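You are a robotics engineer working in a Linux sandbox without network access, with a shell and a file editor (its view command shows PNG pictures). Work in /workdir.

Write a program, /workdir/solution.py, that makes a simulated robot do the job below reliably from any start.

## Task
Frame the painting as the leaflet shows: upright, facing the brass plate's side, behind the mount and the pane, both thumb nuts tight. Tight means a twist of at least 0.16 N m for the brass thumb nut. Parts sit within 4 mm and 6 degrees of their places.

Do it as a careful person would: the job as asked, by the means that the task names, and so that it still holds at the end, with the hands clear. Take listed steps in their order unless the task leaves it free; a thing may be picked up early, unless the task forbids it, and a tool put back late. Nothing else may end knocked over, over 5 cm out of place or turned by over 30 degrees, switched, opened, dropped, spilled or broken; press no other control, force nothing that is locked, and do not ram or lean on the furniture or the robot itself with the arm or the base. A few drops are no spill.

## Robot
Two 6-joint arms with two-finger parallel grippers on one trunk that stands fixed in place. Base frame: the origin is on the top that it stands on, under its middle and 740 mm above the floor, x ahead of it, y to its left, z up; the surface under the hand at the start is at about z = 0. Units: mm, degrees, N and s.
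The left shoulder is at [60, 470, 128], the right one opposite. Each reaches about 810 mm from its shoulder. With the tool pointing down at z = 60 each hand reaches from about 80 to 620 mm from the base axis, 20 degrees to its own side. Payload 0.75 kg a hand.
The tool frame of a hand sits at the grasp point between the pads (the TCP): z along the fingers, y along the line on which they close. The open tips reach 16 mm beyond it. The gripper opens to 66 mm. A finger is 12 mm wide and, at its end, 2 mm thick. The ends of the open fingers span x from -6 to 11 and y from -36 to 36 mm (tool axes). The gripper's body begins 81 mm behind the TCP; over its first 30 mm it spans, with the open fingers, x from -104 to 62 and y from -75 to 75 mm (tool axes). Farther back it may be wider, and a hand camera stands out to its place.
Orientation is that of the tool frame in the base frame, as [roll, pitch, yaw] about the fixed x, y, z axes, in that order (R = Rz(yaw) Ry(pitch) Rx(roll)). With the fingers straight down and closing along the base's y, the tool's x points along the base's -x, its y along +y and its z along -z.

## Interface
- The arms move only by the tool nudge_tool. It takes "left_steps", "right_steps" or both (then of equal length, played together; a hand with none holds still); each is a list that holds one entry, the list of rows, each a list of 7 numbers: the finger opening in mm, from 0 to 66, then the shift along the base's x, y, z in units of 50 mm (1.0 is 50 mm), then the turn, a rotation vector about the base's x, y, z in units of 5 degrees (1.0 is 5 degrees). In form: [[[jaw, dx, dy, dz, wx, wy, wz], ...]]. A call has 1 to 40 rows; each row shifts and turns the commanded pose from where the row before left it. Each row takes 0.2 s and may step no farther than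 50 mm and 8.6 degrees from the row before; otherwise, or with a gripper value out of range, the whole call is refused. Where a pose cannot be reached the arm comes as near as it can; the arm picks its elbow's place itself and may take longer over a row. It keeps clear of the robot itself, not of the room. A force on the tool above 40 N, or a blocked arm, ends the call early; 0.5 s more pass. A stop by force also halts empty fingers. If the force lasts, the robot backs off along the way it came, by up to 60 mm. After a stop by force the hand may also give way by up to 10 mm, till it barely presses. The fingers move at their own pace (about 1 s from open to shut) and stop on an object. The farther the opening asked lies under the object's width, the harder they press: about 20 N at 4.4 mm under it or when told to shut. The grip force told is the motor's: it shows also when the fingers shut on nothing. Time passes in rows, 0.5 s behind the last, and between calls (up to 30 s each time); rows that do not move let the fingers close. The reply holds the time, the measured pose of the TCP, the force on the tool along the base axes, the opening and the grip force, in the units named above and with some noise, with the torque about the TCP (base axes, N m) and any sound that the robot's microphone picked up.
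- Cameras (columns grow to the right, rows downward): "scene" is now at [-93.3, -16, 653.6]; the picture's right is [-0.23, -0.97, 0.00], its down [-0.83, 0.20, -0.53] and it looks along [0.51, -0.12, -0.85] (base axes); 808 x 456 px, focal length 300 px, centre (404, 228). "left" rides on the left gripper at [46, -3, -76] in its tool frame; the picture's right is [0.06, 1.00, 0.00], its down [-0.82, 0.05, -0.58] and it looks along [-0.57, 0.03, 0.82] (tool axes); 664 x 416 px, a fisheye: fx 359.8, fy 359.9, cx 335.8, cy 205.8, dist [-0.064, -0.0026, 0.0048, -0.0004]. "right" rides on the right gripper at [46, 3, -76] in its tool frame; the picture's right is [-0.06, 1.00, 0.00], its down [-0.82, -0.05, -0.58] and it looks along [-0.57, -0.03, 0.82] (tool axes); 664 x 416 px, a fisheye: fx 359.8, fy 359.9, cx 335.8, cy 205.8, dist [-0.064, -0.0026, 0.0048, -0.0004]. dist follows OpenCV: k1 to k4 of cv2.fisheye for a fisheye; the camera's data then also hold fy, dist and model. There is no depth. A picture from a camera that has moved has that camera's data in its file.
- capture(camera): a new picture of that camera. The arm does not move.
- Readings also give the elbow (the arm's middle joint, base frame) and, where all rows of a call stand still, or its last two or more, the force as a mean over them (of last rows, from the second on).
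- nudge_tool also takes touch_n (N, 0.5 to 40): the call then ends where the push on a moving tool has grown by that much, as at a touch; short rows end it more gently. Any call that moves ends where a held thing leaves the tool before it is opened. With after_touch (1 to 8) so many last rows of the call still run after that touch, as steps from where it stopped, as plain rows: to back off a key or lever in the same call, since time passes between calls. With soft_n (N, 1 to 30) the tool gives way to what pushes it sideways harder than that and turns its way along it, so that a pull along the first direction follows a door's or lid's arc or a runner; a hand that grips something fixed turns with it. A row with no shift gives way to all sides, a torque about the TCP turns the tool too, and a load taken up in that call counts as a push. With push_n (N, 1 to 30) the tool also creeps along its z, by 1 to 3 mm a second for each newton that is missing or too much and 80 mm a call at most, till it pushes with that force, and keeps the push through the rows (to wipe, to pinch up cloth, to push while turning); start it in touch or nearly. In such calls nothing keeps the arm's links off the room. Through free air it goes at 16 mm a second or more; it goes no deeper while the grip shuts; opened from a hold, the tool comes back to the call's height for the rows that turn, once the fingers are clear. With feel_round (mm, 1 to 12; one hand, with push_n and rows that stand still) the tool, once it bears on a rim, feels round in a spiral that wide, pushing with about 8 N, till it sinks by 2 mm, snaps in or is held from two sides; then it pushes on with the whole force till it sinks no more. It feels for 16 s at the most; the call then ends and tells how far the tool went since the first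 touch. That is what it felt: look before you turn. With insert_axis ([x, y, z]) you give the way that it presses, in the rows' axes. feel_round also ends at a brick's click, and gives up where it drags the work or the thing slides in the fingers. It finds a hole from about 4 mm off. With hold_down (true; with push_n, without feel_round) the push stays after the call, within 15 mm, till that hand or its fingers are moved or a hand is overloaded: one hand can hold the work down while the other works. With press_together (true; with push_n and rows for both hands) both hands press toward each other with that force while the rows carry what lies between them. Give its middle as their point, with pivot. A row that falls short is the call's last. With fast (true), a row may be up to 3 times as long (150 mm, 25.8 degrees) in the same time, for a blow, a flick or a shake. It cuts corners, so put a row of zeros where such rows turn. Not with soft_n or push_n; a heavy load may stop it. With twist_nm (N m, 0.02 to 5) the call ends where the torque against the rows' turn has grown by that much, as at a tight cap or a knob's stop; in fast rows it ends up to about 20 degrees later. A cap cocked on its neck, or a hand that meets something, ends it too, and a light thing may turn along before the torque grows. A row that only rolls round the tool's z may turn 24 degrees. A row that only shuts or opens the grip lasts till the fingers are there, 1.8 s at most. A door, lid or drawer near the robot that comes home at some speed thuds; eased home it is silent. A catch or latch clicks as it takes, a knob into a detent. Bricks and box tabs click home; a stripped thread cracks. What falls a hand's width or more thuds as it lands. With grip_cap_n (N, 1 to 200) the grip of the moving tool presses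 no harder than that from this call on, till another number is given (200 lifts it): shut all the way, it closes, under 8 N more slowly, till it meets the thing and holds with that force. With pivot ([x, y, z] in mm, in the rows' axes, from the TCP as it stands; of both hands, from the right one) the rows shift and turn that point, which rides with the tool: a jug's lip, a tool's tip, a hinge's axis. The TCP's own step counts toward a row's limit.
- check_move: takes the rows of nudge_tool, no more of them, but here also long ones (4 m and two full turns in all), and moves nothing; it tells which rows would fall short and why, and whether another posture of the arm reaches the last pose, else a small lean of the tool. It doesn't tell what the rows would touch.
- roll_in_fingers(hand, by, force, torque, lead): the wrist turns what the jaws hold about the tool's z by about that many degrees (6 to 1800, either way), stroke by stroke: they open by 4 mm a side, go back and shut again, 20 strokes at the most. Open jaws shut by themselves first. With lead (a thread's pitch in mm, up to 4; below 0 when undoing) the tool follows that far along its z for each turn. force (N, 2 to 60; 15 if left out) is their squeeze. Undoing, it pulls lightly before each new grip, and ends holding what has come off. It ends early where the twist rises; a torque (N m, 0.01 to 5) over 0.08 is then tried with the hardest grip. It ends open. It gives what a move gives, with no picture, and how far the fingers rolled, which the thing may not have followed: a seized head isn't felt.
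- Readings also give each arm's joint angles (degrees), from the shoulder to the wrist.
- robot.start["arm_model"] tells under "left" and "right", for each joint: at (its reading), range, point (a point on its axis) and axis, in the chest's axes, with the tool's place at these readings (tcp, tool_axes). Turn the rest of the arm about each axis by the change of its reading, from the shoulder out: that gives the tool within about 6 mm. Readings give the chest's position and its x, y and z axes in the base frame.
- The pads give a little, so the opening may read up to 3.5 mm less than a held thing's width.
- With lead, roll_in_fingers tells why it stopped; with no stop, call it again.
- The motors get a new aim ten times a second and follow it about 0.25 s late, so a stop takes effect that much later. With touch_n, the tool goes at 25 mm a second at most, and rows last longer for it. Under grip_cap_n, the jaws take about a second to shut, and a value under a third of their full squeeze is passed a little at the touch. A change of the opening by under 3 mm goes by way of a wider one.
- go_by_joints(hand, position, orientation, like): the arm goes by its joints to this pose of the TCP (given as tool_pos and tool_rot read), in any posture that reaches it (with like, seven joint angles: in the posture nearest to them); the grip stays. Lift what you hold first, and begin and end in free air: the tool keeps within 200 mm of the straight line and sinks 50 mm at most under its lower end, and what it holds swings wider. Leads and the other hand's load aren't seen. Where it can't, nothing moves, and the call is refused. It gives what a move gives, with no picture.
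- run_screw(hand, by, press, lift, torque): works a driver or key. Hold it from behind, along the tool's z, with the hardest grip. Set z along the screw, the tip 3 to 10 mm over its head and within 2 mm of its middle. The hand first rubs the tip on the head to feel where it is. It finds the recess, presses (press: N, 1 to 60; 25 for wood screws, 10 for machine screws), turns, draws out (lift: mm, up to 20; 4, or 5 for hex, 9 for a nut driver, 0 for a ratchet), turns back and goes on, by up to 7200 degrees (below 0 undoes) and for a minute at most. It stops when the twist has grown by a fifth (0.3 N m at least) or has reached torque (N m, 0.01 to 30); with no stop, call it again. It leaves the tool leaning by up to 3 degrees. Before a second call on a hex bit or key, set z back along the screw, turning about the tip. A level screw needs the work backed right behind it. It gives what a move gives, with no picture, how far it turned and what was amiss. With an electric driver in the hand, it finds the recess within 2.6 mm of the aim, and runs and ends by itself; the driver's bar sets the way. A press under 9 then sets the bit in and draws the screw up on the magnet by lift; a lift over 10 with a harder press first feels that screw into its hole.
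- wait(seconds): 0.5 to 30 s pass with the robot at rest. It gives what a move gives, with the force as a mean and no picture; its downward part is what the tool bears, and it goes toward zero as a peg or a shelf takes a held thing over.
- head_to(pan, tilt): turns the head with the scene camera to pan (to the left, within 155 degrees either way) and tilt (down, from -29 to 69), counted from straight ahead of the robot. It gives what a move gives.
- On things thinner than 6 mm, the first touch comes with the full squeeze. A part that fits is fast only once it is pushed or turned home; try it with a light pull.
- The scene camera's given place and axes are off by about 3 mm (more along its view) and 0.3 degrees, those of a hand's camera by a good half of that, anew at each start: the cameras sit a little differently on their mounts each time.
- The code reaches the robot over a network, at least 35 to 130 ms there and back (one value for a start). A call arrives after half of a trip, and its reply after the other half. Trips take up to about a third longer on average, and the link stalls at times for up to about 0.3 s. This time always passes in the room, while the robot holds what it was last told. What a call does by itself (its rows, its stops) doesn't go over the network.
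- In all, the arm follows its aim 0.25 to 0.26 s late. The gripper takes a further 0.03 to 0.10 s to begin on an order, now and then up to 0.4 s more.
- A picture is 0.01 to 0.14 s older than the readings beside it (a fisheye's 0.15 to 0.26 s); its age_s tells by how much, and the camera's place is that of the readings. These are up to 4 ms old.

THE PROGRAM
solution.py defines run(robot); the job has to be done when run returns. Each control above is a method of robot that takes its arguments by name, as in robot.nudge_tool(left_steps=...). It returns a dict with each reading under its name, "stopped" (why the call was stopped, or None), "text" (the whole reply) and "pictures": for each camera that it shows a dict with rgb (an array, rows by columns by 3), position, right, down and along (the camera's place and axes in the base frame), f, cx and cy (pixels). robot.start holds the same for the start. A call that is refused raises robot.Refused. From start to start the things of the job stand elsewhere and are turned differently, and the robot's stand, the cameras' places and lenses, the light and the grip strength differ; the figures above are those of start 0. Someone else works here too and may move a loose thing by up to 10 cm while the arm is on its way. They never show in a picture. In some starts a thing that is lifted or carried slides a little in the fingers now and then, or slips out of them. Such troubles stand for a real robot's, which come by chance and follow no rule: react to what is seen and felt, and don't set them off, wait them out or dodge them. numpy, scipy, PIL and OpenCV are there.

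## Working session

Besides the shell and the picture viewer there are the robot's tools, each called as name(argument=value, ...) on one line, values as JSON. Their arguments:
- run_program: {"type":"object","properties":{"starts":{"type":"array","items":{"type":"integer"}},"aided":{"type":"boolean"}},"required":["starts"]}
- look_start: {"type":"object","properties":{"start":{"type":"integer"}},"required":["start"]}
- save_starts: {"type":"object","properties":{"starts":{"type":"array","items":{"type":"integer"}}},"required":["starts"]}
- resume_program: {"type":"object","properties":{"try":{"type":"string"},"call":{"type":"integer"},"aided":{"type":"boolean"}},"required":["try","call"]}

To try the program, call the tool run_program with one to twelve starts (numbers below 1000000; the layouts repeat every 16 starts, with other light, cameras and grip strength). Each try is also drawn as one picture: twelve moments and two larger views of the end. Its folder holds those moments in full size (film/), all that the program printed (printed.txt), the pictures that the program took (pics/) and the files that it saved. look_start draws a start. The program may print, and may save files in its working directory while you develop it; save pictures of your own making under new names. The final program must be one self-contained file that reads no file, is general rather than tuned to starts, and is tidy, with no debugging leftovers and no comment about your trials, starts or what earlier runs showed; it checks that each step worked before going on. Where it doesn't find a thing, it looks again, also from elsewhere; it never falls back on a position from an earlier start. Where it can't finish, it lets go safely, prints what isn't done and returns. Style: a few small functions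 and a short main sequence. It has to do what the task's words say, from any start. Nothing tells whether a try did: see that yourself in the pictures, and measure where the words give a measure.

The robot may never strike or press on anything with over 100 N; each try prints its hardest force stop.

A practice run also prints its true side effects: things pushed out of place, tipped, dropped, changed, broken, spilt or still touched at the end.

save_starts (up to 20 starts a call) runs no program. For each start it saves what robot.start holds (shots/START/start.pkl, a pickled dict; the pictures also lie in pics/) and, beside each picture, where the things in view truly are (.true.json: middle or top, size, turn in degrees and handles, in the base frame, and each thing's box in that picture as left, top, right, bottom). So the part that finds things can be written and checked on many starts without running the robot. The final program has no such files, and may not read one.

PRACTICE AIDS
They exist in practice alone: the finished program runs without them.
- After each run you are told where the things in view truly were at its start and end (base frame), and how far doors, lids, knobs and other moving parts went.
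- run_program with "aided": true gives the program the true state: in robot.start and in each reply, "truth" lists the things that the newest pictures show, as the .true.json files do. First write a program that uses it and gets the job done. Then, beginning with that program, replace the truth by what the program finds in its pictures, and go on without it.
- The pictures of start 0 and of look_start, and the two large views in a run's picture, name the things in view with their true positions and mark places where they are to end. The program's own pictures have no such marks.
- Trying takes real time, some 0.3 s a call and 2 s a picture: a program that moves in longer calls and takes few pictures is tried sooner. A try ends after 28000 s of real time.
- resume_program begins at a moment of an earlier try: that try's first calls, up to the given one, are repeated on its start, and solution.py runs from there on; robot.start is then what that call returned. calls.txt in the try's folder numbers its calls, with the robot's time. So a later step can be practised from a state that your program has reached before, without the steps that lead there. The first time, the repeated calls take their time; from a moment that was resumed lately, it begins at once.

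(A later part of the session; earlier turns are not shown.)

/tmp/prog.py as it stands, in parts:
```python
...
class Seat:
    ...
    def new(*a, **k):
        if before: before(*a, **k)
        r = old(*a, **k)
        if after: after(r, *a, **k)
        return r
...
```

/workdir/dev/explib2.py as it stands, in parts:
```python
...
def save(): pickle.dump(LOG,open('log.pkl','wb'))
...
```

run_program(starts=[336,337,338,339,340,341,342,343,344,345,346,347])

```text
start 336: the program ran to its end; ended at 1416 s after 684 calls; force stops 0; side effects: none; picture: runs/041_start336/film.png
truly, at the start (base frame, mm): grooved frame side middle [234.0, -77.0, 52.0], turned 4.0 degrees; grooved frame side middle [134.0, -86.0, 52.0], turned 125.0 degrees; wheat field painting middle [362.0, 295.0, 65.0], turned -112.0 degrees; cream window mount middle [464.0, 254.0, 65.0], turned -112.0 degrees; clear pane middle [413.0, 274.0, 65.0], turned -112.0 degrees; frame top rail middle [257.0, -374.0, 11.0], turned -5.0 degrees; brass thumb nut middle [165.0, -209.0, 11.0], turned -72.0 degrees; brass thumb nut middle [366.0, -454.0, 11.0], turned 168.0 degrees; slotted block middle [413.0, 274.0, 15.0], turned -112.0 degrees; slate plinth middle [330.0, 50.0, 83.0], turned -90.0 degrees; leaflet middle [597.0, -237.0, 133.0], turned -98.0 degrees
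truly, at the end (base frame, mm): grooved frame side middle [328.0, 128.0, 88.0], turned 91.0 degrees; grooved frame side middle [328.0, -38.0, 88.0], turned -91.0 degrees; wheat field painting middle [338.0, 47.0, 87.0], turned -90.0 degrees; cream window mount middle [328.0, 47.0, 87.0], turned -90.0 degrees; clear pane middle [319.0, 46.0, 87.0], turned -90.0 degrees; frame top rail middle [329.0, 44.0, 145.0], turned -90.0 degrees; brass thumb nut middle [328.0, 131.0, 166.0], turned -38.0 degrees; brass thumb nut middle [328.0, -41.0, 166.0], turned 32.0 degrees; slotted block middle [413.0, 274.0, 15.0], turned -112.0 degrees
The painting is framed.

start 337: the program ran to its end; ended at 1610 s after 816 calls; force stops 0; side effects: none; picture: runs/041_start337/film.png
truly, at the start (base frame, mm): grooved frame side middle [160.0, -69.0, 52.0], turned 175.0 degrees; grooved frame side middle [278.0, -171.0, 52.0], turned 43.0 degrees; wheat field painting middle [266.0, 307.0, 65.0], turned -67.0 degrees; cream window mount middle [367.0, 351.0, 65.0], turned -67.0 degrees; clear pane middle [316.0, 329.0, 65.0], turned -67.0 degrees; frame top rail middle [179.0, 80.0, 11.0], turned -105.0 degrees; brass thumb nut middle [275.0, -288.0, 11.0], turned -116.0 degrees; brass thumb nut middle [360.0, -423.0, 11.0], turned -131.0 degrees; slate plinth middle [330.0, 100.0, 83.0], turned -90.0 degrees; slotted block middle [316.0, 329.0, 15.0], turned -67.0 degrees; leaflet middle [546.0, -280.0, 133.0], turned -106.0 degrees
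truly, at the end (base frame, mm): grooved frame side middle [331.0, 180.0, 88.0], turned 87.0 degrees; grooved frame side middle [320.0, 15.0, 88.0], turned -95.0 degrees; wheat field painting middle [335.0, 97.0, 87.0], turned -94.0 degrees; cream window mount middle [325.0, 98.0, 87.0], turned -94.0 degrees; clear pane middle [317.0, 98.0, 87.0], turned -94.0 degrees; frame top rail middle [325.0, 97.0, 145.0], turned -94.0 degrees; brass thumb nut middle [331.0, 183.0, 166.0], turned -159.0 degrees; brass thumb nut middle [320.0, 12.0, 166.0], turned 98.0 degrees; slotted block middle [316.0, 329.0, 15.0], turned -67.0 degrees; leaflet middle [546.0, -280.0, 133.0], turned -106.0 degrees
The painting is framed.

start 338: the program ran to its end; ended at 1444 s after 732 calls; force stops 0; side effects: none; picture: runs/041_start338/film.png
truly, at the start (base frame, mm): grooved frame side middle [284.0, -225.0, 52.0], turned 1.0 degrees; grooved frame side middle [300.0, -342.0, 52.0], turned 12.0 degrees; wheat field painting middle [230.0, 229.0, 65.0], turned -53.0 degrees; cream window mount middle [318.0, 295.0, 65.0], turned -53.0 degrees; clear pane middle [274.0, 262.0, 65.0], turned -53.0 degrees; frame top rail middle [390.0, -292.0, 11.0], turned -76.0 degrees; brass thumb nut middle [182.0, -265.0, 11.0], turned -16.0 degrees; brass thumb nut middle [234.0, -396.0, 11.0], turned -86.0 degrees; slate plinth middle [330.0, -50.0, 83.0], turned -90.0 degrees; slotted block middle [274.0, 262.0, 15.0], turned -53.0 degrees; leaflet middle [603.0, -388.0, 133.0], turned -95.0 degrees
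truly, at the end (base frame, mm): grooved frame side middle [331.0, 34.0, 88.0], turned 89.0 degrees; grooved frame side middle [328.0, -131.0, 88.0], turned -91.0 degrees; wheat field painting middle [340.0, -49.0, 87.0], turned -91.0 degrees; cream window mount middle [329.0, -47.0, 87.0], turned -91.0 degrees; clear pane middle [320.0, -47.0, 87.0], turned -91.0 degrees; frame top rail middle [330.0, -48.0, 145.0], turned -91.0 degrees; brass thumb nut middle [328.0, -135.0, 166.0], turned -33.0 degrees; brass thumb nut middle [331.0, 37.0, 166.0], turned 99.0 degrees; slotted block middle [273.0, 262.0, 15.0], turned -53.0 degrees; leaflet middle [603.0, -388.0, 133.0], turned -95.0 degrees
The painting is framed.

start 339: the program ran to its end; ended at 894 s after 217 calls; force stops 0; side effects: none; picture: runs/041_start339/film.png
truly, at the start (base frame, mm): grooved frame side middle [203.0, -187.0, 52.0], turned 155.0 degrees; grooved frame side middle [126.0, -151.0, 52.0], turned 17.0 degrees; wheat field painting middle [167.0, 294.0, 65.0], turned -121.0 degrees; cream window mount middle [261.0, 237.0, 65.0], turned -121.0 degrees; clear pane middle [214.0, 265.0, 65.0], turned -121.0 degrees; frame top rail middle [346.0, -315.0, 11.0], turned 105.0 degrees; brass thumb nut middle [201.0, -321.0, 11.0], turned -80.0 degrees; brass thumb nut middle [191.0, -397.0, 11.0], turned 104.0 degrees; slate plinth middle [280.0, 0.0, 83.0], turned -90.0 degrees; leaflet middle [524.0, -235.0, 133.0], turned -89.0 degrees; slotted block middle [214.0, 265.0, 15.0], turned -121.0 degrees
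truly, at the end (base frame, mm): grooved frame side middle [280.0, -82.0, 88.0], turned -89.0 degrees; grooved frame side middle [192.0, -129.0, 24.0], turned 18.0 degrees; wheat field painting middle [167.0, 294.0, 65.0], turned -121.0 degrees; cream window mount middle [261.0, 237.0, 65.0], turned -121.0 degrees; clear pane middle [214.0, 265.0, 65.0], turned -121.0 degrees; frame top rail middle [346.0, -315.0, 11.0], turned 105.0 degrees; brass thumb nut middle [201.0, -321.0, 11.0], turned -80.0 degrees; brass thumb nut middle [191.0, -397.0, 11.0], turned 104.0 degrees; slotted block middle [214.0, 265.0, 15.0], turned -121.0 degrees; leaflet middle [524.0, -235.0, 133.0], turned -89.0 degrees
left side: the right arm was stopped in row 8 (right hand): the held thing left the tool; the commanded pose is now the measured one
left side: the side is not where it was
left side: the side is not where it was
left side: the side is not where it was
left side: the side is not where it was
left side: the side is not where it was
left side: the side is not where it was
left side: the side is not where it was
left side: the side is not where it was
left side: the side is not where it was
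left side: the side is not where it was
left side: the side is not where it was
left side: the side is not where it was
left side: the side is not where it was
left side: the side is not where it was
left side: the side is not where it was
Not done: left side, painting, mount, pane, top rail, right thumb nut, left thumb nut, right thumb nut's last turn, left thumb nut's last turn.

start 340: the program ran to its end; ended at 1588 s after 800 calls; force stops 0; side effects: none; picture: runs/041_start340/film.png
truly, at the start (base frame, mm): grooved frame side middle [334.0, -135.0, 52.0], turned 27.0 degrees; grooved frame side middle [294.0, -72.0, 52.0], turned 1.0 degrees; wheat field painting middle [412.0, 351.0, 65.0], turned -97.0 degrees; cream window mount middle [521.0, 337.0, 65.0], turned -97.0 degrees; clear pane middle [466.0, 344.0, 65.0], turned -97.0 degrees; frame top rail middle [388.0, -320.0, 11.0], turned -57.0 degrees; brass thumb nut middle [387.0, -130.0, 11.0], turned -38.0 degrees; brass thumb nut middle [212.0, -339.0, 11.0], turned 173.0 degrees; slate plinth middle [330.0, 100.0, 83.0], turned -90.0 degrees; slotted block middle [466.0, 344.0, 15.0], turned -97.0 degrees; leaflet middle [589.0, -239.0, 133.0], turned -89.0 degrees
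truly, at the end (base frame, mm): grooved frame side middle [328.0, 174.0, 88.0], turned 89.0 degrees; grooved frame side middle [320.0, 10.0, 88.0], turned -94.0 degrees; wheat field painting middle [334.0, 92.0, 87.0], turned -93.0 degrees; cream window mount middle [324.0, 93.0, 87.0], turned -93.0 degrees; clear pane middle [314.0, 93.0, 87.0], turned -93.0 degrees; frame top rail middle [324.0, 91.0, 145.0], turned 87.0 degrees; brass thumb nut middle [319.0, 6.0, 166.0], turned 174.0 degrees; brass thumb nut middle [328.0, 177.0, 166.0], turned 138.0 degrees; slotted block middle [466.0, 344.0, 15.0], turned -97.0 degrees
The painting is framed.

start 341: the program ran to its end; ended at 1545 s after 749 calls; force stops 0; side effects: none; picture: runs/041_start341/film.png
truly, at the start (base frame, mm): grooved frame side middle [196.0, -71.0, 52.0], turned -19.0 degrees; grooved frame side middle [118.0, -69.0, 52.0], turned 17.0 degrees; wheat field painting middle [209.0, 314.0, 65.0], turned -83.0 degrees; cream window mount middle [318.0, 326.0, 65.0], turned -83.0 degrees; clear pane middle [264.0, 320.0, 65.0], turned -83.0 degrees; frame top rail middle [394.0, -237.0, 11.0], turned 90.0 degrees; brass thumb nut middle [335.0, -177.0, 11.0], turned 82.0 degrees; brass thumb nut middle [331.0, -315.0, 11.0], turned 78.0 degrees; slate plinth middle [330.0, 100.0, 83.0], turned -90.0 degrees; slotted block middle [264.0, 320.0, 15.0], turned -83.0 degrees; leaflet middle [584.0, -268.0, 133.0], turned -78.0 degrees
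truly, at the end (base frame, mm): grooved frame side middle [329.0, 16.0, 88.0], turned -89.0 degrees; grooved frame side middle [327.0, 182.0, 88.0], turned 91.0 degrees; wheat field painting middle [337.0, 101.0, 87.0], turned -89.0 degrees; cream window mount middle [328.0, 99.0, 87.0], turned -89.0 degrees; clear pane middle [318.0, 99.0, 87.0], turned -89.0 degrees; frame top rail middle [328.0, 99.0, 145.0], turned 91.0 degrees; brass thumb nut middle [329.0, 13.0, 166.0], turned -63.0 degrees; brass thumb nut middle [327.0, 185.0, 166.0], turned 59.0 degrees; slotted block middle [264.0, 320.0, 15.0], turned -83.0 degrees; leaflet middle [584.0, -268.0, 133.0], turned -78.0 degrees
left side: the side is not where it was
The painting is framed.

start 342: the program ran to its end; ended at 1552 s after 742 calls; force stops 0; side effects: none; picture: runs/041_start342/film.png
truly, at the start (base frame, mm): grooved frame side middle [167.0, 50.0, 52.0], turned -55.0 degrees; grooved frame side middle [142.0, -76.0, 52.0], turned 122.0 degrees; wheat field painting middle [340.0, 364.0, 65.0], turned -93.0 degrees; cream window mount middle [450.0, 357.0, 65.0], turned -93.0 degrees; clear pane middle [395.0, 360.0, 65.0], turned -93.0 degrees; frame top rail middle [369.0, -136.0, 11.0], turned 80.0 degrees; brass thumb nut middle [325.0, -276.0, 11.0], turned 31.0 degrees; brass thumb nut middle [215.0, -340.0, 11.0], turned -113.0 degrees; slate plinth middle [280.0, 100.0, 83.0], turned -90.0 degrees; slotted block middle [395.0, 360.0, 15.0], turned -93.0 degrees; leaflet middle [566.0, -252.0, 133.0], turned -89.0 degrees
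truly, at the end (base frame, mm): grooved frame side middle [280.0, 11.0, 88.0], turned -90.0 degrees; grooved frame side middle [279.0, 176.0, 88.0], turned 90.0 degrees; wheat field painting middle [289.0, 94.0, 87.0], turned -90.0 degrees; cream window mount middle [280.0, 94.0, 87.0], turned -90.0 degrees; clear pane middle [270.0, 94.0, 87.0], turned -90.0 degrees; frame top rail middle [280.0, 93.0, 145.0], turned 90.0 degrees; brass thumb nut middle [280.0, 7.0, 166.0], turned 146.0 degrees; brass thumb nut middle [279.0, 179.0, 166.0], turned -27.0 degrees; slotted block middle [395.0, 360.0, 15.0], turned -93.0 degrees; leaflet middle [566.0, -252.0, 133.0], turned -89.0 degrees
painting: the painting is not seen in the fingers
painting: the painting is not seen in the fingers
The painting is framed.

start 343: the program ran to its end; ended at 1549 s after 743 calls; force stops 0; side effects: none; picture: runs/041_start343/film.png
truly, at the start (base frame, mm): grooved frame side middle [163.0, 14.0, 52.0], turned 157.0 degrees; grooved frame side middle [223.0, -68.0, 52.0], turned 23.0 degrees; wheat field painting middle [321.0, 421.0, 65.0], turned -101.0 degrees; cream window mount middle [428.0, 400.0, 65.0], turned -101.0 degrees; clear pane middle [375.0, 410.0, 65.0], turned -101.0 degrees; frame top rail middle [345.0, -182.0, 11.0], turned 91.0 degrees; brass thumb nut middle [242.0, -122.0, 11.0], turned 2.0 degrees; brass thumb nut middle [350.0, -417.0, 11.0], turned 135.0 degrees; slotted block middle [375.0, 410.0, 15.0], turned -101.0 degrees; leaflet middle [522.0, -128.0, 133.0], turned -87.0 degrees; slate plinth middle [330.0, 100.0, 83.0], turned -90.0 degrees
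truly, at the end (base frame, mm): grooved frame side middle [326.0, 17.0, 88.0], turned -93.0 degrees; grooved frame side middle [329.0, 182.0, 88.0], turned 90.0 degrees; wheat field painting middle [337.0, 99.0, 87.0], turned -91.0 degrees; cream window mount middle [328.0, 100.0, 87.0], turned -91.0 degrees; clear pane middle [318.0, 100.0, 87.0], turned -91.0 degrees; frame top rail middle [328.0, 98.0, 145.0], turned -91.0 degrees; brass thumb nut middle [326.0, 13.0, 166.0], turned -145.0 degrees; brass thumb nut middle [329.0, 185.0, 166.0], turned 100.0 degrees; slotted block middle [375.0, 410.0, 15.0], turned -101.0 degrees
top rail: the top rail is not where it was
The painting is framed.

start 344: the program ran to its end; ended at 1676 s after 845 calls; force stops 0; side effects: none; picture: runs/041_start344/film.png
truly, at the start (base frame, mm): grooved frame side middle [95.0, -146.0, 52.0], turned -94.0 degrees; grooved frame side middle [226.0, -182.0, 52.0], turned -17.0 degrees; wheat field painting middle [216.0, 282.0, 65.0], turned -125.0 degrees; cream window mount middle [306.0, 218.0, 65.0], turned -125.0 degrees; clear pane middle [261.0, 250.0, 65.0], turned -125.0 degrees; frame top rail middle [326.0, -267.0, 11.0], turned 80.0 degrees; brass thumb nut middle [151.0, -272.0, 11.0], turned -101.0 degrees; brass thumb nut middle [215.0, -471.0, 11.0], turned 107.0 degrees; slotted block middle [261.0, 250.0, 15.0], turned -125.0 degrees; slate plinth middle [280.0, 0.0, 83.0], turned -90.0 degrees; leaflet middle [518.0, -255.0, 133.0], turned -84.0 degrees
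truly, at the end (base frame, mm): grooved frame side middle [278.0, 87.0, 88.0], turned 92.0 degrees; grooved frame side middle [279.0, -78.0, 88.0], turned -90.0 degrees; wheat field painting middle [288.0, 4.0, 87.0], turned -90.0 degrees; cream window mount middle [279.0, 4.0, 87.0], turned -90.0 degrees; clear pane middle [269.0, 3.0, 87.0], turned -90.0 degrees; frame top rail middle [279.0, 4.0, 145.0], turned 90.0 degrees; brass thumb nut middle [279.0, -81.0, 166.0], turned -155.0 degrees; brass thumb nut middle [278.0, 91.0, 166.0], turned 38.0 degrees; slotted block middle [261.0, 250.0, 15.0], turned -125.0 degrees; leaflet middle [518.0, -255.0, 133.0], turned -84.0 degrees
right side: the right arm was stopped in row 8 (right hand): the held thing left the tool; the commanded pose is now the measured one
mount: the fingers do not hold the mount
left thumb nut: the right hand does not get to the thumb nut
The painting is framed.

start 345: the program ran to its end; ended at 1517 s after 739 calls; force stops 0; side effects: none; picture: runs/041_start345/film.png
truly, at the start (base frame, mm): grooved frame side middle [236.0, -163.0, 52.0], turned 16.0 degrees; grooved frame side middle [195.0, -264.0, 52.0], turned -116.0 degrees; wheat field painting middle [115.0, 247.0, 65.0], turned -67.0 degrees; cream window mount middle [216.0, 290.0, 65.0], turned -67.0 degrees; clear pane middle [165.0, 268.0, 65.0], turned -67.0 degrees; frame top rail middle [103.0, -135.0, 11.0], turned -90.0 degrees; brass thumb nut middle [170.0, -368.0, 11.0], turned -31.0 degrees; brass thumb nut middle [298.0, -417.0, 11.0], turned 143.0 degrees; slate plinth middle [280.0, 0.0, 83.0], turned -90.0 degrees; leaflet middle [451.0, -372.0, 133.0], turned -87.0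 degrees; slotted block middle [165.0, 268.0, 15.0], turned -67.0 degrees
truly, at the end (base frame, mm): grooved frame side middle [281.0, 81.0, 88.0], turned 91.0 degrees; grooved frame side middle [280.0, -84.0, 88.0], turned -92.0 degrees; wheat field painting middle [290.0, -1.0, 87.0], turned -90.0 degrees; cream window mount middle [280.0, -3.0, 87.0], turned -90.0 degrees; clear pane middle [271.0, -1.0, 87.0], turned -90.0 degrees; frame top rail middle [280.0, -2.0, 145.0], turned -90.0 degrees; brass thumb nut middle [281.0, 85.0, 166.0], turned 121.0 degrees; brass thumb nut middle [280.0, -87.0, 166.0], turned -127.0 degrees; leaflet middle [451.0, -372.0, 133.0], turned -87.0 degrees; slotted block middle [165.0, 268.0, 15.0], turned -67.0 degrees
top rail: the top rail is not where it was
The painting is framed.

start 346: the program ran to its end; ended at 1533 s after 725 calls; force stops 0; side effects: none; picture: runs/041_start346/film.png
truly, at the start (base frame, mm): grooved frame side middle [377.0, -119.0, 52.0], turned 112.0 degrees; grooved frame side middle [171.0, -140.0, 52.0], turned -90.0 degrees; wheat field painting middle [251.0, 420.0, 65.0], turned -125.0 degrees; cream window mount middle [341.0, 357.0, 65.0], turned -125.0 degrees; clear pane middle [296.0, 388.0, 65.0], turned -125.0 degrees; frame top rail middle [461.0, 37.0, 11.0], turned 85.0 degrees; brass thumb nut middle [371.0, -299.0, 11.0], turned -121.0 degrees; brass thumb nut middle [401.0, -222.0, 11.0], turned -29.0 degrees; slate plinth middle [330.0, 100.0, 83.0], turned -90.0 degrees; slotted block middle [296.0, 388.0, 15.0], turned -125.0 degrees; leaflet middle [611.0, -242.0, 133.0], turned -89.0 degrees
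truly, at the end (base frame, mm): grooved frame side middle [326.0, 180.0, 88.0], turned 90.0 degrees; grooved frame side middle [324.0, 16.0, 88.0], turned -91.0 degrees; wheat field painting middle [335.0, 98.0, 87.0], turned -91.0 degrees; cream window mount middle [325.0, 98.0, 87.0], turned -91.0 degrees; clear pane middle [315.0, 98.0, 87.0], turned -91.0 degrees; frame top rail middle [325.0, 98.0, 145.0], turned 89.0 degrees; brass thumb nut middle [327.0, 184.0, 166.0], turned -29.0 degrees; brass thumb nut middle [324.0, 12.0, 166.0], turned -50.0 degrees; slotted block middle [296.0, 388.0, 15.0], turned -125.0 degrees
left side: the fingers do not hold the side
The painting is framed.

start 347: the program ran to its end; ended at 1420 s after 721 calls; force stops 0; side effects: none; picture: runs/041_start347/film.png
truly, at the start (base frame, mm): grooved frame side middle [340.0, -267.0, 52.0], turned 174.0 degrees; grooved frame side middle [295.0, -266.0, 52.0], turned 6.0 degrees; wheat field painting middle [312.0, 203.0, 65.0], turned -65.0 degrees; cream window mount middle [411.0, 251.0, 65.0], turned -65.0 degrees; clear pane middle [361.0, 227.0, 65.0], turned -65.0 degrees; frame top rail middle [109.0, -150.0, 11.0], turned -50.0 degrees; brass thumb nut middle [339.0, -359.0, 11.0], turned -83.0 degrees; brass thumb nut middle [201.0, -388.0, 11.0], turned 103.0 degrees; slate plinth middle [330.0, -50.0, 83.0], turned -90.0 degrees; slotted block middle [361.0, 227.0, 15.0], turned -65.0 degrees; leaflet middle [572.0, -319.0, 133.0], turned -81.0 degrees
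truly, at the end (base frame, mm): grooved frame side middle [329.0, -131.0, 88.0], turned -92.0 degrees; grooved frame side middle [330.0, 34.0, 88.0], turned 92.0 degrees; wheat field painting middle [339.0, -49.0, 87.0], turned -90.0 degrees; cream window mount middle [329.0, -49.0, 87.0], turned -90.0 degrees; clear pane middle [320.0, -49.0, 87.0], turned -90.0 degrees; frame top rail middle [329.0, -49.0, 145.0], turned -90.0 degrees; brass thumb nut middle [329.0, -135.0, 166.0], turned -69.0 degrees; brass thumb nut middle [330.0, 37.0, 166.0], turned 140.0 degrees; slotted block middle [361.0, 227.0, 15.0], turned -65.0 degrees; leaflet middle [572.0, -319.0, 133.0], turned -81.0 degrees
The painting is framed.
```

View /workdir/runs/041_start339/film.png

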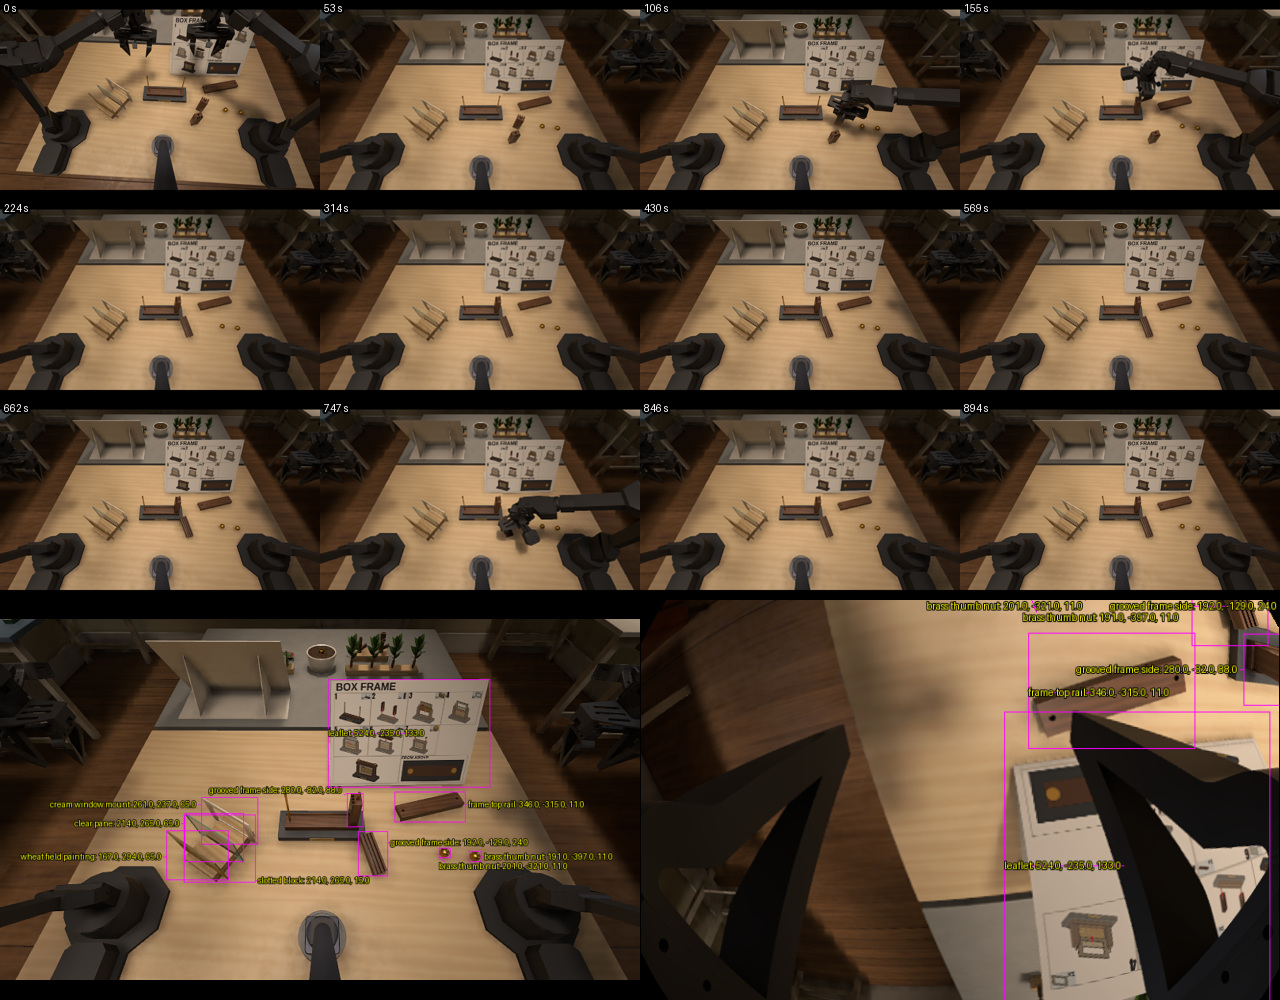

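View /workdir/runs/041_start347/film.png

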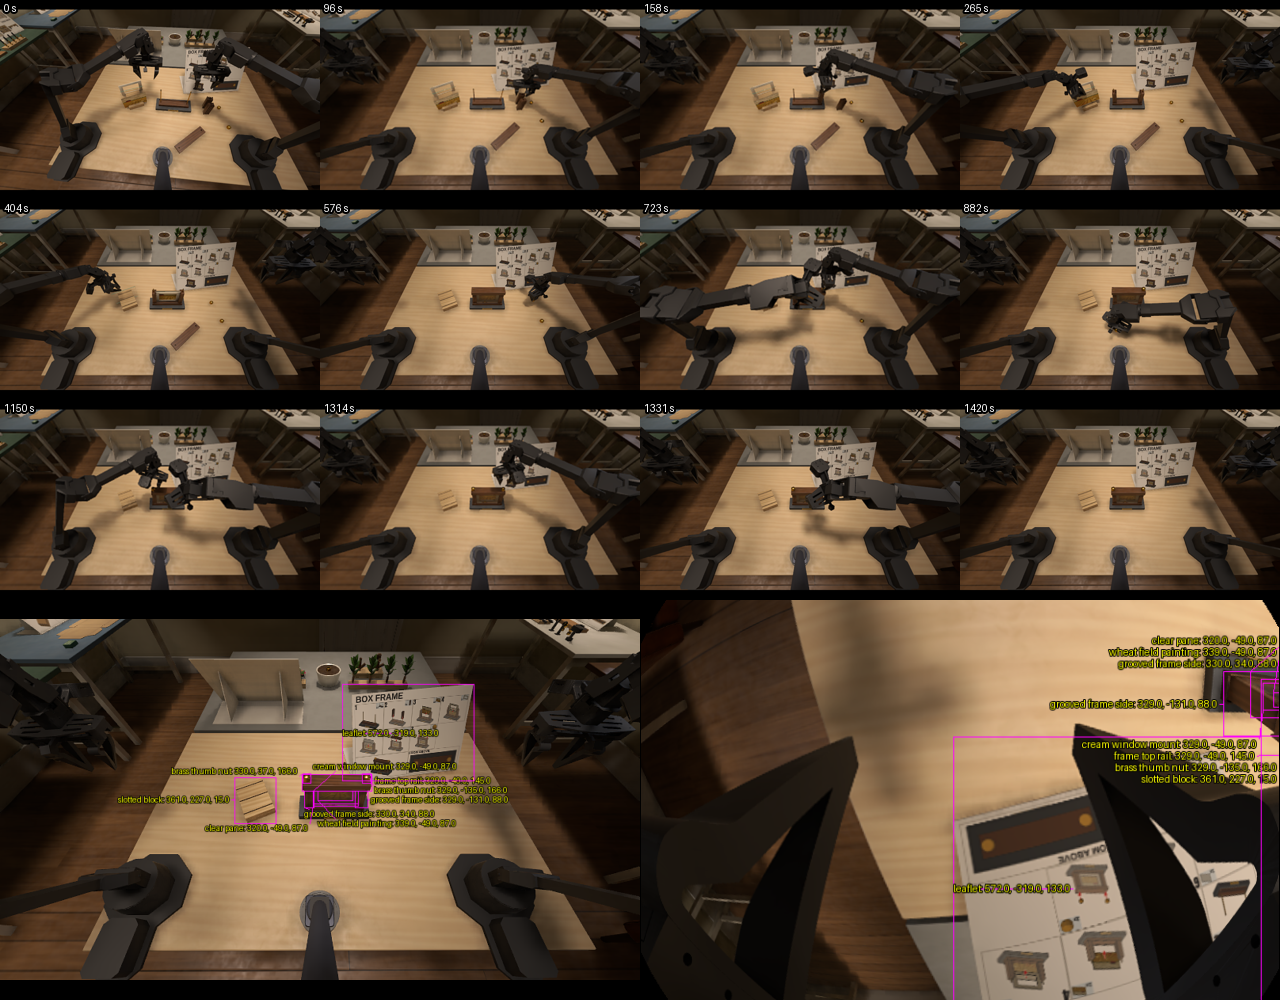

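```bash
cd /workdir && cp solution.py dev/solution_041.py && ls runs/041_start339 runs/041_start339/pics | head -150 && cat runs/041_start339/calls.txt | cut -c1-150 | sed -n 40,110p
```

```text
runs/041_start339:
calls.txt
film
film.png
pics
printed.txt
solution.py

runs/041_start339/pics:
000_left.json
000_left.png
000_right.json
000_right.png
000_scene.json
000_scene.png
010_scene.json
010_scene.png
013_left.json
013_left.png
014_left.json
014_left.png
016_left.json
016_left.png
019_left.json
019_left.png
021_left.json
021_left.png
026_right.json
026_right.png
027_right.json
027_right.png
029_right.json
029_right.png
032_right.json
032_right.png
034_right.json
034_right.png
038_scene.json
038_scene.png
041_right.json
041_right.png
043_right.json
043_right.png
055_right.json
055_right.png
056_scene.json
056_scene.png
061_left.json
061_left.png
062_right.json
062_right.png
064_left.json
064_left.png
065_right.json
065_right.png
068_left.json
068_left.png
069_right.json
069_right.png
071_left.json
071_left.png
073_left.json
073_left.png
076_left.json
076_left.png
078_left.json
078_left.png
080_left.json
080_left.png
084_left.json
084_left.png
085_right.json
085_right.png
090_scene.json
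090_scene.png
093_right.json
093_right.png
095_right.json
095_right.png
102_right.json
102_right.png
103_scene.json
103_scene.png
111_scene.json
111_scene.png
114_right.json
114_right.png
119_right.json
119_right.png
122_scene.json
122_scene.png
124_right.json
124_right.png
128_right.json
128_right.png
131_right.json
131_right.png
134_scene.json
134_scene.png
136_right.json
136_right.png
140_right.json
140_right.png
144_scene.json
144_scene.png
146_right.json
146_right.png
150_right.json
150_right.png
154_scene.json
154_scene.png
156_right.json
156_right.png
160_right.json
160_right.png
162_right.json
162_right.png
166_scene.json
166_scene.png
168_right.json
168_right.png
172_right.json
172_right.png
175_scene.json
175_scene.png
177_right.json
177_right.png
181_right.json
181_right.png
184_scene.json
184_scene.png
186_right.json
186_right.png
190_right.json
190_right.png
192_right.json
192_right.png
195_scene.json
195_scene.png
197_right.json
197_right.png
201_right.json
201_right.png
204_scene.json
204_scene.png
206_right.json
206_right.png
210_right.json
210_right.png
213_scene.json
40 101.3 s nudge_tool
41 102.5 s nudge_tool
42 104.1 s nudge_tool
43 106.2 s nudge_tool
44 106.3 s capture
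45 106.4 s capture
46 114.2 s nudge_tool
47 121.1 s nudge_tool
48 121.1 s capture
49 121.2 s capture
50 124.2 s nudge_tool
51 124.2 s capture
52 124.3 s capture
53 128.8 s nudge_tool
54 128.8 s capture
55 128.9 s capture
56 131.3 s nudge_tool
57 131.4 s capture
58 133.8 s nudge_tool
59 133.9 s capture
60 136.5 s nudge_tool
61 136.6 s capture
62 139.0 s nudge_tool
63 139.1 s capture
64 141.9 s nudge_tool
65 142.0 s capture
66 144.2 s nudge_tool
67 146.5 s nudge_tool
68 146.6 s capture
69 146.7 s capture
70 154.6 s nudge_tool
71 161.0 s nudge_tool
72 162.0 s head_to
73 162.1 s capture
74 171.8 s nudge_tool
75 171.8 s capture
76 175.2 s nudge_tool
77 175.2 s capture
78 177.7 s nudge_tool
79 178.9 s nudge_tool
80 180.0 s nudge_tool
81 181.6 s nudge_tool
82 183.8 s nudge_tool
83 183.9 s capture
84 183.9 s capture
85 187.5 s nudge_tool
86 188.8 s nudge_tool
87 191.0 s nudge_tool
88 191.8 s go_by_joints
89 199.6 s nudge_tool
90 200.7 s head_to
91 200.8 s capture
92 212.3 s nudge_tool
93 212.3 s capture
94 223.7 s nudge_tool
95 236.2 s nudge_tool
96 236.3 s capture
97 244.8 s nudge_tool
98 245.9 s head_to
99 246.0 s capture
100 256.5 s nudge_tool
101 256.5 s capture
102 267.9 s nudge_tool
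103 280.7 s nudge_tool
104 280.8 s capture
105 282.6 s nudge_tool
106 282.7 s capture
107 291.5 s nudge_tool
108 292.6 s head_to
109 292.6 s capture
110 303.2 s nudge_tool
```

```bash
cd /workdir && wc -l src/* && grep -n "^def \|^class \|    def " src/*.py | cut -c1-150
```

```text
  431 src/a_shapes.py
  369 src/b_vision.py
  264 src/c_robot.py
  162 src/d_world.py
  246 src/e_motion.py
  469 src/f_job.py
 1941 total
src/a_shapes.py:24:class Trouble(Exception):
src/a_shapes.py:28:class Missing(Trouble):
src/a_shapes.py:34:def shift(x=0.0, y=0.0, z=0.0):
src/a_shapes.py:40:def turn(axis, angle):
src/a_shapes.py:49:def inverse(T):
src/a_shapes.py:56:def apply(T, points):
src/a_shapes.py:60:def twist(x):
src/a_shapes.py:67:def untwist(T):
src/a_shapes.py:71:def lean(T):
src/a_shapes.py:76:def is_upright(T):
src/a_shapes.py:80:def yaw_of(T):
src/a_shapes.py:84:def level(T):
src/a_shapes.py:89:def grid(*axes):
src/a_shapes.py:93:def rings(profile, count):
src/a_shapes.py:102:class Boxes:
src/a_shapes.py:105:    def __init__(self, groups):
src/a_shapes.py:110:    def local(self, points):
src/a_shapes.py:113:    def distance(self, points):
src/a_shapes.py:117:    def hide(self, points, eye, margin):
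src/a_shapes.py:125:    def lowest(self):
src/a_shapes.py:128:    def lattices(self):
src/a_shapes.py:133:def skin(boxes, step):
src/a_shapes.py:151:class Shape:
src/a_shapes.py:154:    def __init__(self, boxes=(), hull=None, dark=True):
src/a_shapes.py:168:    def line(self, a, b, count, face=(0, 0, 0), other_face=(0, 0, 0)):
src/a_shapes.py:175:    def outline(self, low, high, counts):
src/a_shapes.py:186:    def circle(self, centre, radius, count):
src/a_shapes.py:191:    def bar(self, a, b, radius, count):
src/a_shapes.py:195:    def grip(self, point, width, opening, headings, tilts, cost=0.0, axes=np.eye(4)):
src/a_shapes.py:200:    def middle(self):
src/a_shapes.py:203:    def may_fall(self, *attitudes):
src/a_shapes.py:210:    def flips(self):
src/a_shapes.py:214:    def resting(self, pose):
src/a_shapes.py:219:    def headings(self, rest, step):
src/a_shapes.py:223:    def samples(self, eye, pixel):
src/a_shapes.py:238:    def silhouette(self, eye, count=36):
src/a_shapes.py:246:        def along(values, lead):
src/a_shapes.py:256:    def skin(self):
src/a_shapes.py:260:class Grip:
src/a_shapes.py:263:    def __init__(self, pose, width, opening, cost):
src/a_shapes.py:270:def plinth_shape():
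src/a_shapes.py:289:def side_shape():
src/a_shapes.py:321:def sheet_shape(kind):
src/a_shapes.py:347:def rail_shape():
src/a_shapes.py:369:def nut_shape():
src/a_shapes.py:383:def block_shape():
src/a_shapes.py:392:def leaflet_shape():
src/a_shapes.py:393:    def on_page(heights, ys):
src/a_shapes.py:406:def finger_outline(opening, side):
src/a_shapes.py:413:def fingers_shape(opening):
src/a_shapes.py:420:def joined(parts):
src/b_vision.py:3:class View:
src/b_vision.py:6:    def __init__(self, picture, camera):
src/b_vision.py:16:    def bend(self, angle):
src/b_vision.py:20:    def project(self, points):
src/b_vision.py:28:    def on_plane(self, pixels, height):
src/b_vision.py:41:    def pixels(self, points):
src/b_vision.py:44:    def read(self, layer, pixels):
src/b_vision.py:48:    def cover(self, outline):
src/b_vision.py:56:    def slopes(self):
src/b_vision.py:65:    def tints(self):
src/b_vision.py:87:    def rims(self):
src/b_vision.py:94:    def nearest_edges(self, pixels, normals, darker, spread):
src/b_vision.py:115:class Fit:
src/b_vision.py:118:    def __init__(self, view, shape, guess, covariance, screens):
src/b_vision.py:127:    def edges(self, pose):
src/b_vision.py:134:        def motion(way):
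src/b_vision.py:148:    def candidates(self, draws):
src/b_vision.py:172:    def refine(self, pose):
src/b_vision.py:194:    def solve(self, draws=700):
src/b_vision.py:200:def spaced(items, places, gap, count):
src/b_vision.py:209:def colour_score(view, shape, pose, open_ground, offsets=np.zeros((1, 3))):
src/b_vision.py:218:def bore_score(view, shape, pose):
src/b_vision.py:230:def bare_table(view, taken):
src/b_vision.py:250:def colour_guesses(view, shape, rest, ground, count):
src/b_vision.py:277:class Belief:
src/b_vision.py:280:    def __init__(self):
src/b_vision.py:283:    def add(self, sigma):
src/b_vision.py:289:    def reset(self, part, sigma):
src/b_vision.py:293:    def blur(self, part, covariance):
src/b_vision.py:296:    def slope(self, pose, parts):
src/b_vision.py:306:    def doubt(self, pose, parts):
src/b_vision.py:310:    def update(self, pose, parts, seen, rows, misses=0.0):
src/b_vision.py:323:class Thing:
src/b_vision.py:326:    def __init__(self, name, shape, belief):
src/b_vision.py:332:    def forget(self):
src/b_vision.py:337:    def known(self):
src/b_vision.py:340:    def pose(self):
src/b_vision.py:344:    def middle(self):
src/b_vision.py:347:    def on_table(self):
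src/b_vision.py:351:    def parts(self):
src/b_vision.py:354:    def put(self, pose, sigma, parent=None, axes=None):
src/b_vision.py:362:def spread(pose, sigma, axes=None):
src/c_robot.py:12:def links(q):
src/c_robot.py:20:def joints_for(tool):
src/c_robot.py:33:def leeway(q):
src/c_robot.py:38:def hand_boxes(opening):
src/c_robot.py:46:class Link:
src/c_robot.py:49:    def __init__(self, robot):
src/c_robot.py:52:    def call(self, control, **arguments):
src/c_robot.py:61:    def picture(self, camera):
src/c_robot.py:65:class Head:
src/c_robot.py:68:    def __init__(self, link, belief):
src/c_robot.py:73:    def eye(self):
src/c_robot.py:76:    def eye_parts(self):
src/c_robot.py:79:    def view(self):
src/c_robot.py:86:class Arm:
src/c_robot.py:89:    def __init__(self, name, link, belief):
src/c_robot.py:103:    def opening(self):
src/c_robot.py:106:    def joints(self):
src/c_robot.py:112:    def load(q):
src/c_robot.py:117:    def errors(self, q):
src/c_robot.py:121:    def root(self):
src/c_robot.py:124:    def frames(self, q=None):
src/c_robot.py:128:    def pose(self, q=None):
src/c_robot.py:131:    def parts(self):
src/c_robot.py:134:    def eye(self):
src/c_robot.py:137:    def lens(self):
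src/c_robot.py:140:    def eye_parts(self):
src/c_robot.py:143:    def solve(self, pose):
src/c_robot.py:148:    def bulk(self, q=None, opening=None):
src/c_robot.py:154:    def view(self):
src/c_robot.py:160:    def bearing(self, point):
src/c_robot.py:163:    def viewpoint(self, target, distance, tilt, roll, swing=0):
src/c_robot.py:168:    def lag(self, q, direction):
src/c_robot.py:174:    def at_ease(self):
src/c_robot.py:178:    def rows_to(self, command, stride):
src/c_robot.py:188:    def send(self, rows, **stops):
src/c_robot.py:201:    def regain_step(self):
src/c_robot.py:212:    def drive(self, way, stride=30):
src/c_robot.py:222:    def glide(self, pose, stride=6):
src/c_robot.py:232:    def swung(self, q, drop):
src/c_robot.py:236:    def miss(self, pose, points):
src/c_robot.py:242:    def settle(self, pose, points, tolerance):
src/c_robot.py:253:    def roll(self, angle, pace, slide=(0, 0, 0), **stops):
src/c_robot.py:260:    def set_jaw(self, opening):
src/d_world.py:11:class World:
src/d_world.py:14:    def __init__(self, robot):
src/d_world.py:31:    def add(self, name, shape):
src/d_world.py:35:    def known(self, without=()):
src/d_world.py:38:    def body(self, without=None):
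src/d_world.py:43:    def screens(self, view, without):
src/d_world.py:47:    def in_view(view, thing):
src/d_world.py:50:    def fit(self, view, thing):
src/d_world.py:56:    def accept(self, view, thing, fit):
src/d_world.py:59:    def observe(self, view, thing):
src/d_world.py:66:    def track(self, views, thing, slack, carrier=None):
src/d_world.py:83:    def look(self, cameras, without=None):
src/d_world.py:92:    def confirm(self, views, thing):
src/d_world.py:96:    def search(self, view, thing, guesses=None, votes=None):
src/d_world.py:128:    def identify(self, view, thing, votes=None, first_yaw=None):
src/d_world.py:137:    def survey(self, camera):
src/d_world.py:151:def has_its_colours(view, thing):
src/d_world.py:155:def oddness(thing, pose):
src/e_motion.py:8:def body_gap(q, opening):
src/e_motion.py:13:class Room:
src/e_motion.py:16:    def __init__(self, world, arm, without=()):
src/e_motion.py:24:    def clearance(self, q, opening=66):
src/e_motion.py:32:def raised(arm, q, height, pull):
src/e_motion.py:45:def travel(world, arm, pose):
src/e_motion.py:54:    def shortfall(way):
src/e_motion.py:59:    def over(height, pull):
src/e_motion.py:76:def tuck(world, arm):
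src/e_motion.py:83:def clear_view(world):
src/e_motion.py:92:def go_and_face(world, arm, target, stances):
src/e_motion.py:105:def calibrate(world, arm):
src/e_motion.py:125:def look_around(world, found):
src/e_motion.py:143:def look_at_fallen(world, thing):
src/e_motion.py:162:def feasible(options, most=None):
src/e_motion.py:167:def comes_from_above(tool):
src/e_motion.py:172:class Planner:
src/e_motion.py:175:    def __init__(self, world, thing):
src/e_motion.py:181:    def cost(self, arm, grip, pose, rise=35, back=BACK_OFF, with_room=True):
src/e_motion.py:198:    def options(self, poses, *moves):
src/e_motion.py:206:    def options_at(self, seat):
src/e_motion.py:212:    def free_places(self, rest):
src/e_motion.py:220:    def choose(self, seat):
src/e_motion.py:236:    def by_way_of_the_table(self, takes, gives):
src/e_motion.py:237:        def plan(place, with_room):
src/f_job.py:11:class Seat:
src/f_job.py:14:    def __init__(self, name, parts, base, place, entry, turns=(0,), outward=0.0):
src/f_job.py:20:    def poses(self):
src/f_job.py:23:    def gaps(self, thing):
src/f_job.py:31:    def gap(self, thing):
src/f_job.py:34:    def holds(self, thing):
src/f_job.py:38:    def has(self, thing):
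src/f_job.py:41:    def free_parts(self):
src/f_job.py:48:def in_hand(thing, sigma):
src/f_job.py:54:def tool_for(thing, pose):
src/f_job.py:59:def tips_of(thing):
src/f_job.py:63:def is_held(thing):
src/f_job.py:67:def watch(world, thing, cameras):
src/f_job.py:79:def glance(world, thing):
src/f_job.py:84:def inspect(world, arm, thing, closely):
src/f_job.py:100:def clasp(arm, thing, grip, pose):
src/f_job.py:108:def pick(world, arm, thing, grip, rise):
src/f_job.py:126:def draw_back(arm, poses):
src/f_job.py:131:def let_go(arm, opening):
src/f_job.py:136:def put_down(world, thing, place):
src/f_job.py:147:def post_watcher(world, arm, seat):
src/f_job.py:157:def line_up(world, thing, base, mouth, cameras):
src/f_job.py:161:    def aim():
src/f_job.py:174:def enter(world, thing, seat, above, cameras):
src/f_job.py:194:def lower(world, thing, seat, above, cameras):
src/f_job.py:204:def insert(world, thing, seat, number):
src/f_job.py:207:    def above(height):
src/f_job.py:222:def is_seen(world, thing, cameras):
src/f_job.py:226:def leave(world, arm, thing, seat, cameras):
src/f_job.py:232:def look_again(world, thing, seat):
src/f_job.py:243:def over_nut(arm, nut, height):
src/f_job.py:250:def grip_nut_afresh(world, arm, nut, cameras):
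src/f_job.py:268:def tighten(world, arm, nut, seat, cameras):
src/f_job.py:286:def go_on_with_nut(world, nut, seat):
src/f_job.py:296:def carry(world, seat):
src/f_job.py:311:def way_out(thing, seat):
src/f_job.py:316:def free_place(world, thing, hold):
src/f_job.py:327:def set_aside(world, thing):
src/f_job.py:332:def slot_of(world, sheet):
src/f_job.py:336:def put_back(world, sheet):
src/f_job.py:342:def grip_sheet_afresh(world, sheet):
src/f_job.py:357:def lose(world, thing, seat):
src/f_job.py:366:def free_hands(world, seat, deal_with_sheet):
src/f_job.py:380:def fill(world, seat):
src/f_job.py:402:def between_sides(world, groove):
src/f_job.py:411:def seats(world):
src/f_job.py:413:    def fixed(y, z, yaw=0):
src/f_job.py:427:def get_ready(world):
src/f_job.py:438:def stand_clear(world, seat, put_away):
src/f_job.py:445:def persist(tries, name, step, *arguments):
src/f_job.py:458:def run(robot):
```

```bash
cd /workdir && python3 -c "
from PIL import Image
d='runs/041_start339/pics/'
ims=[Image.open(d+n+'.png') for n in ['111_scene','114_right','119_right','124_right','128_right','131_right']]
W=Image.new('RGB',(664*2,416*3))
ims[0]=ims[0].crop((300,180,632,388)).resize((664,416))
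for i,m in enumerate(ims): W.paste(m,((i%2)*664,(i//2)*416))
W.save('/tmp/m339.png')"
```

```text
(no output)
```

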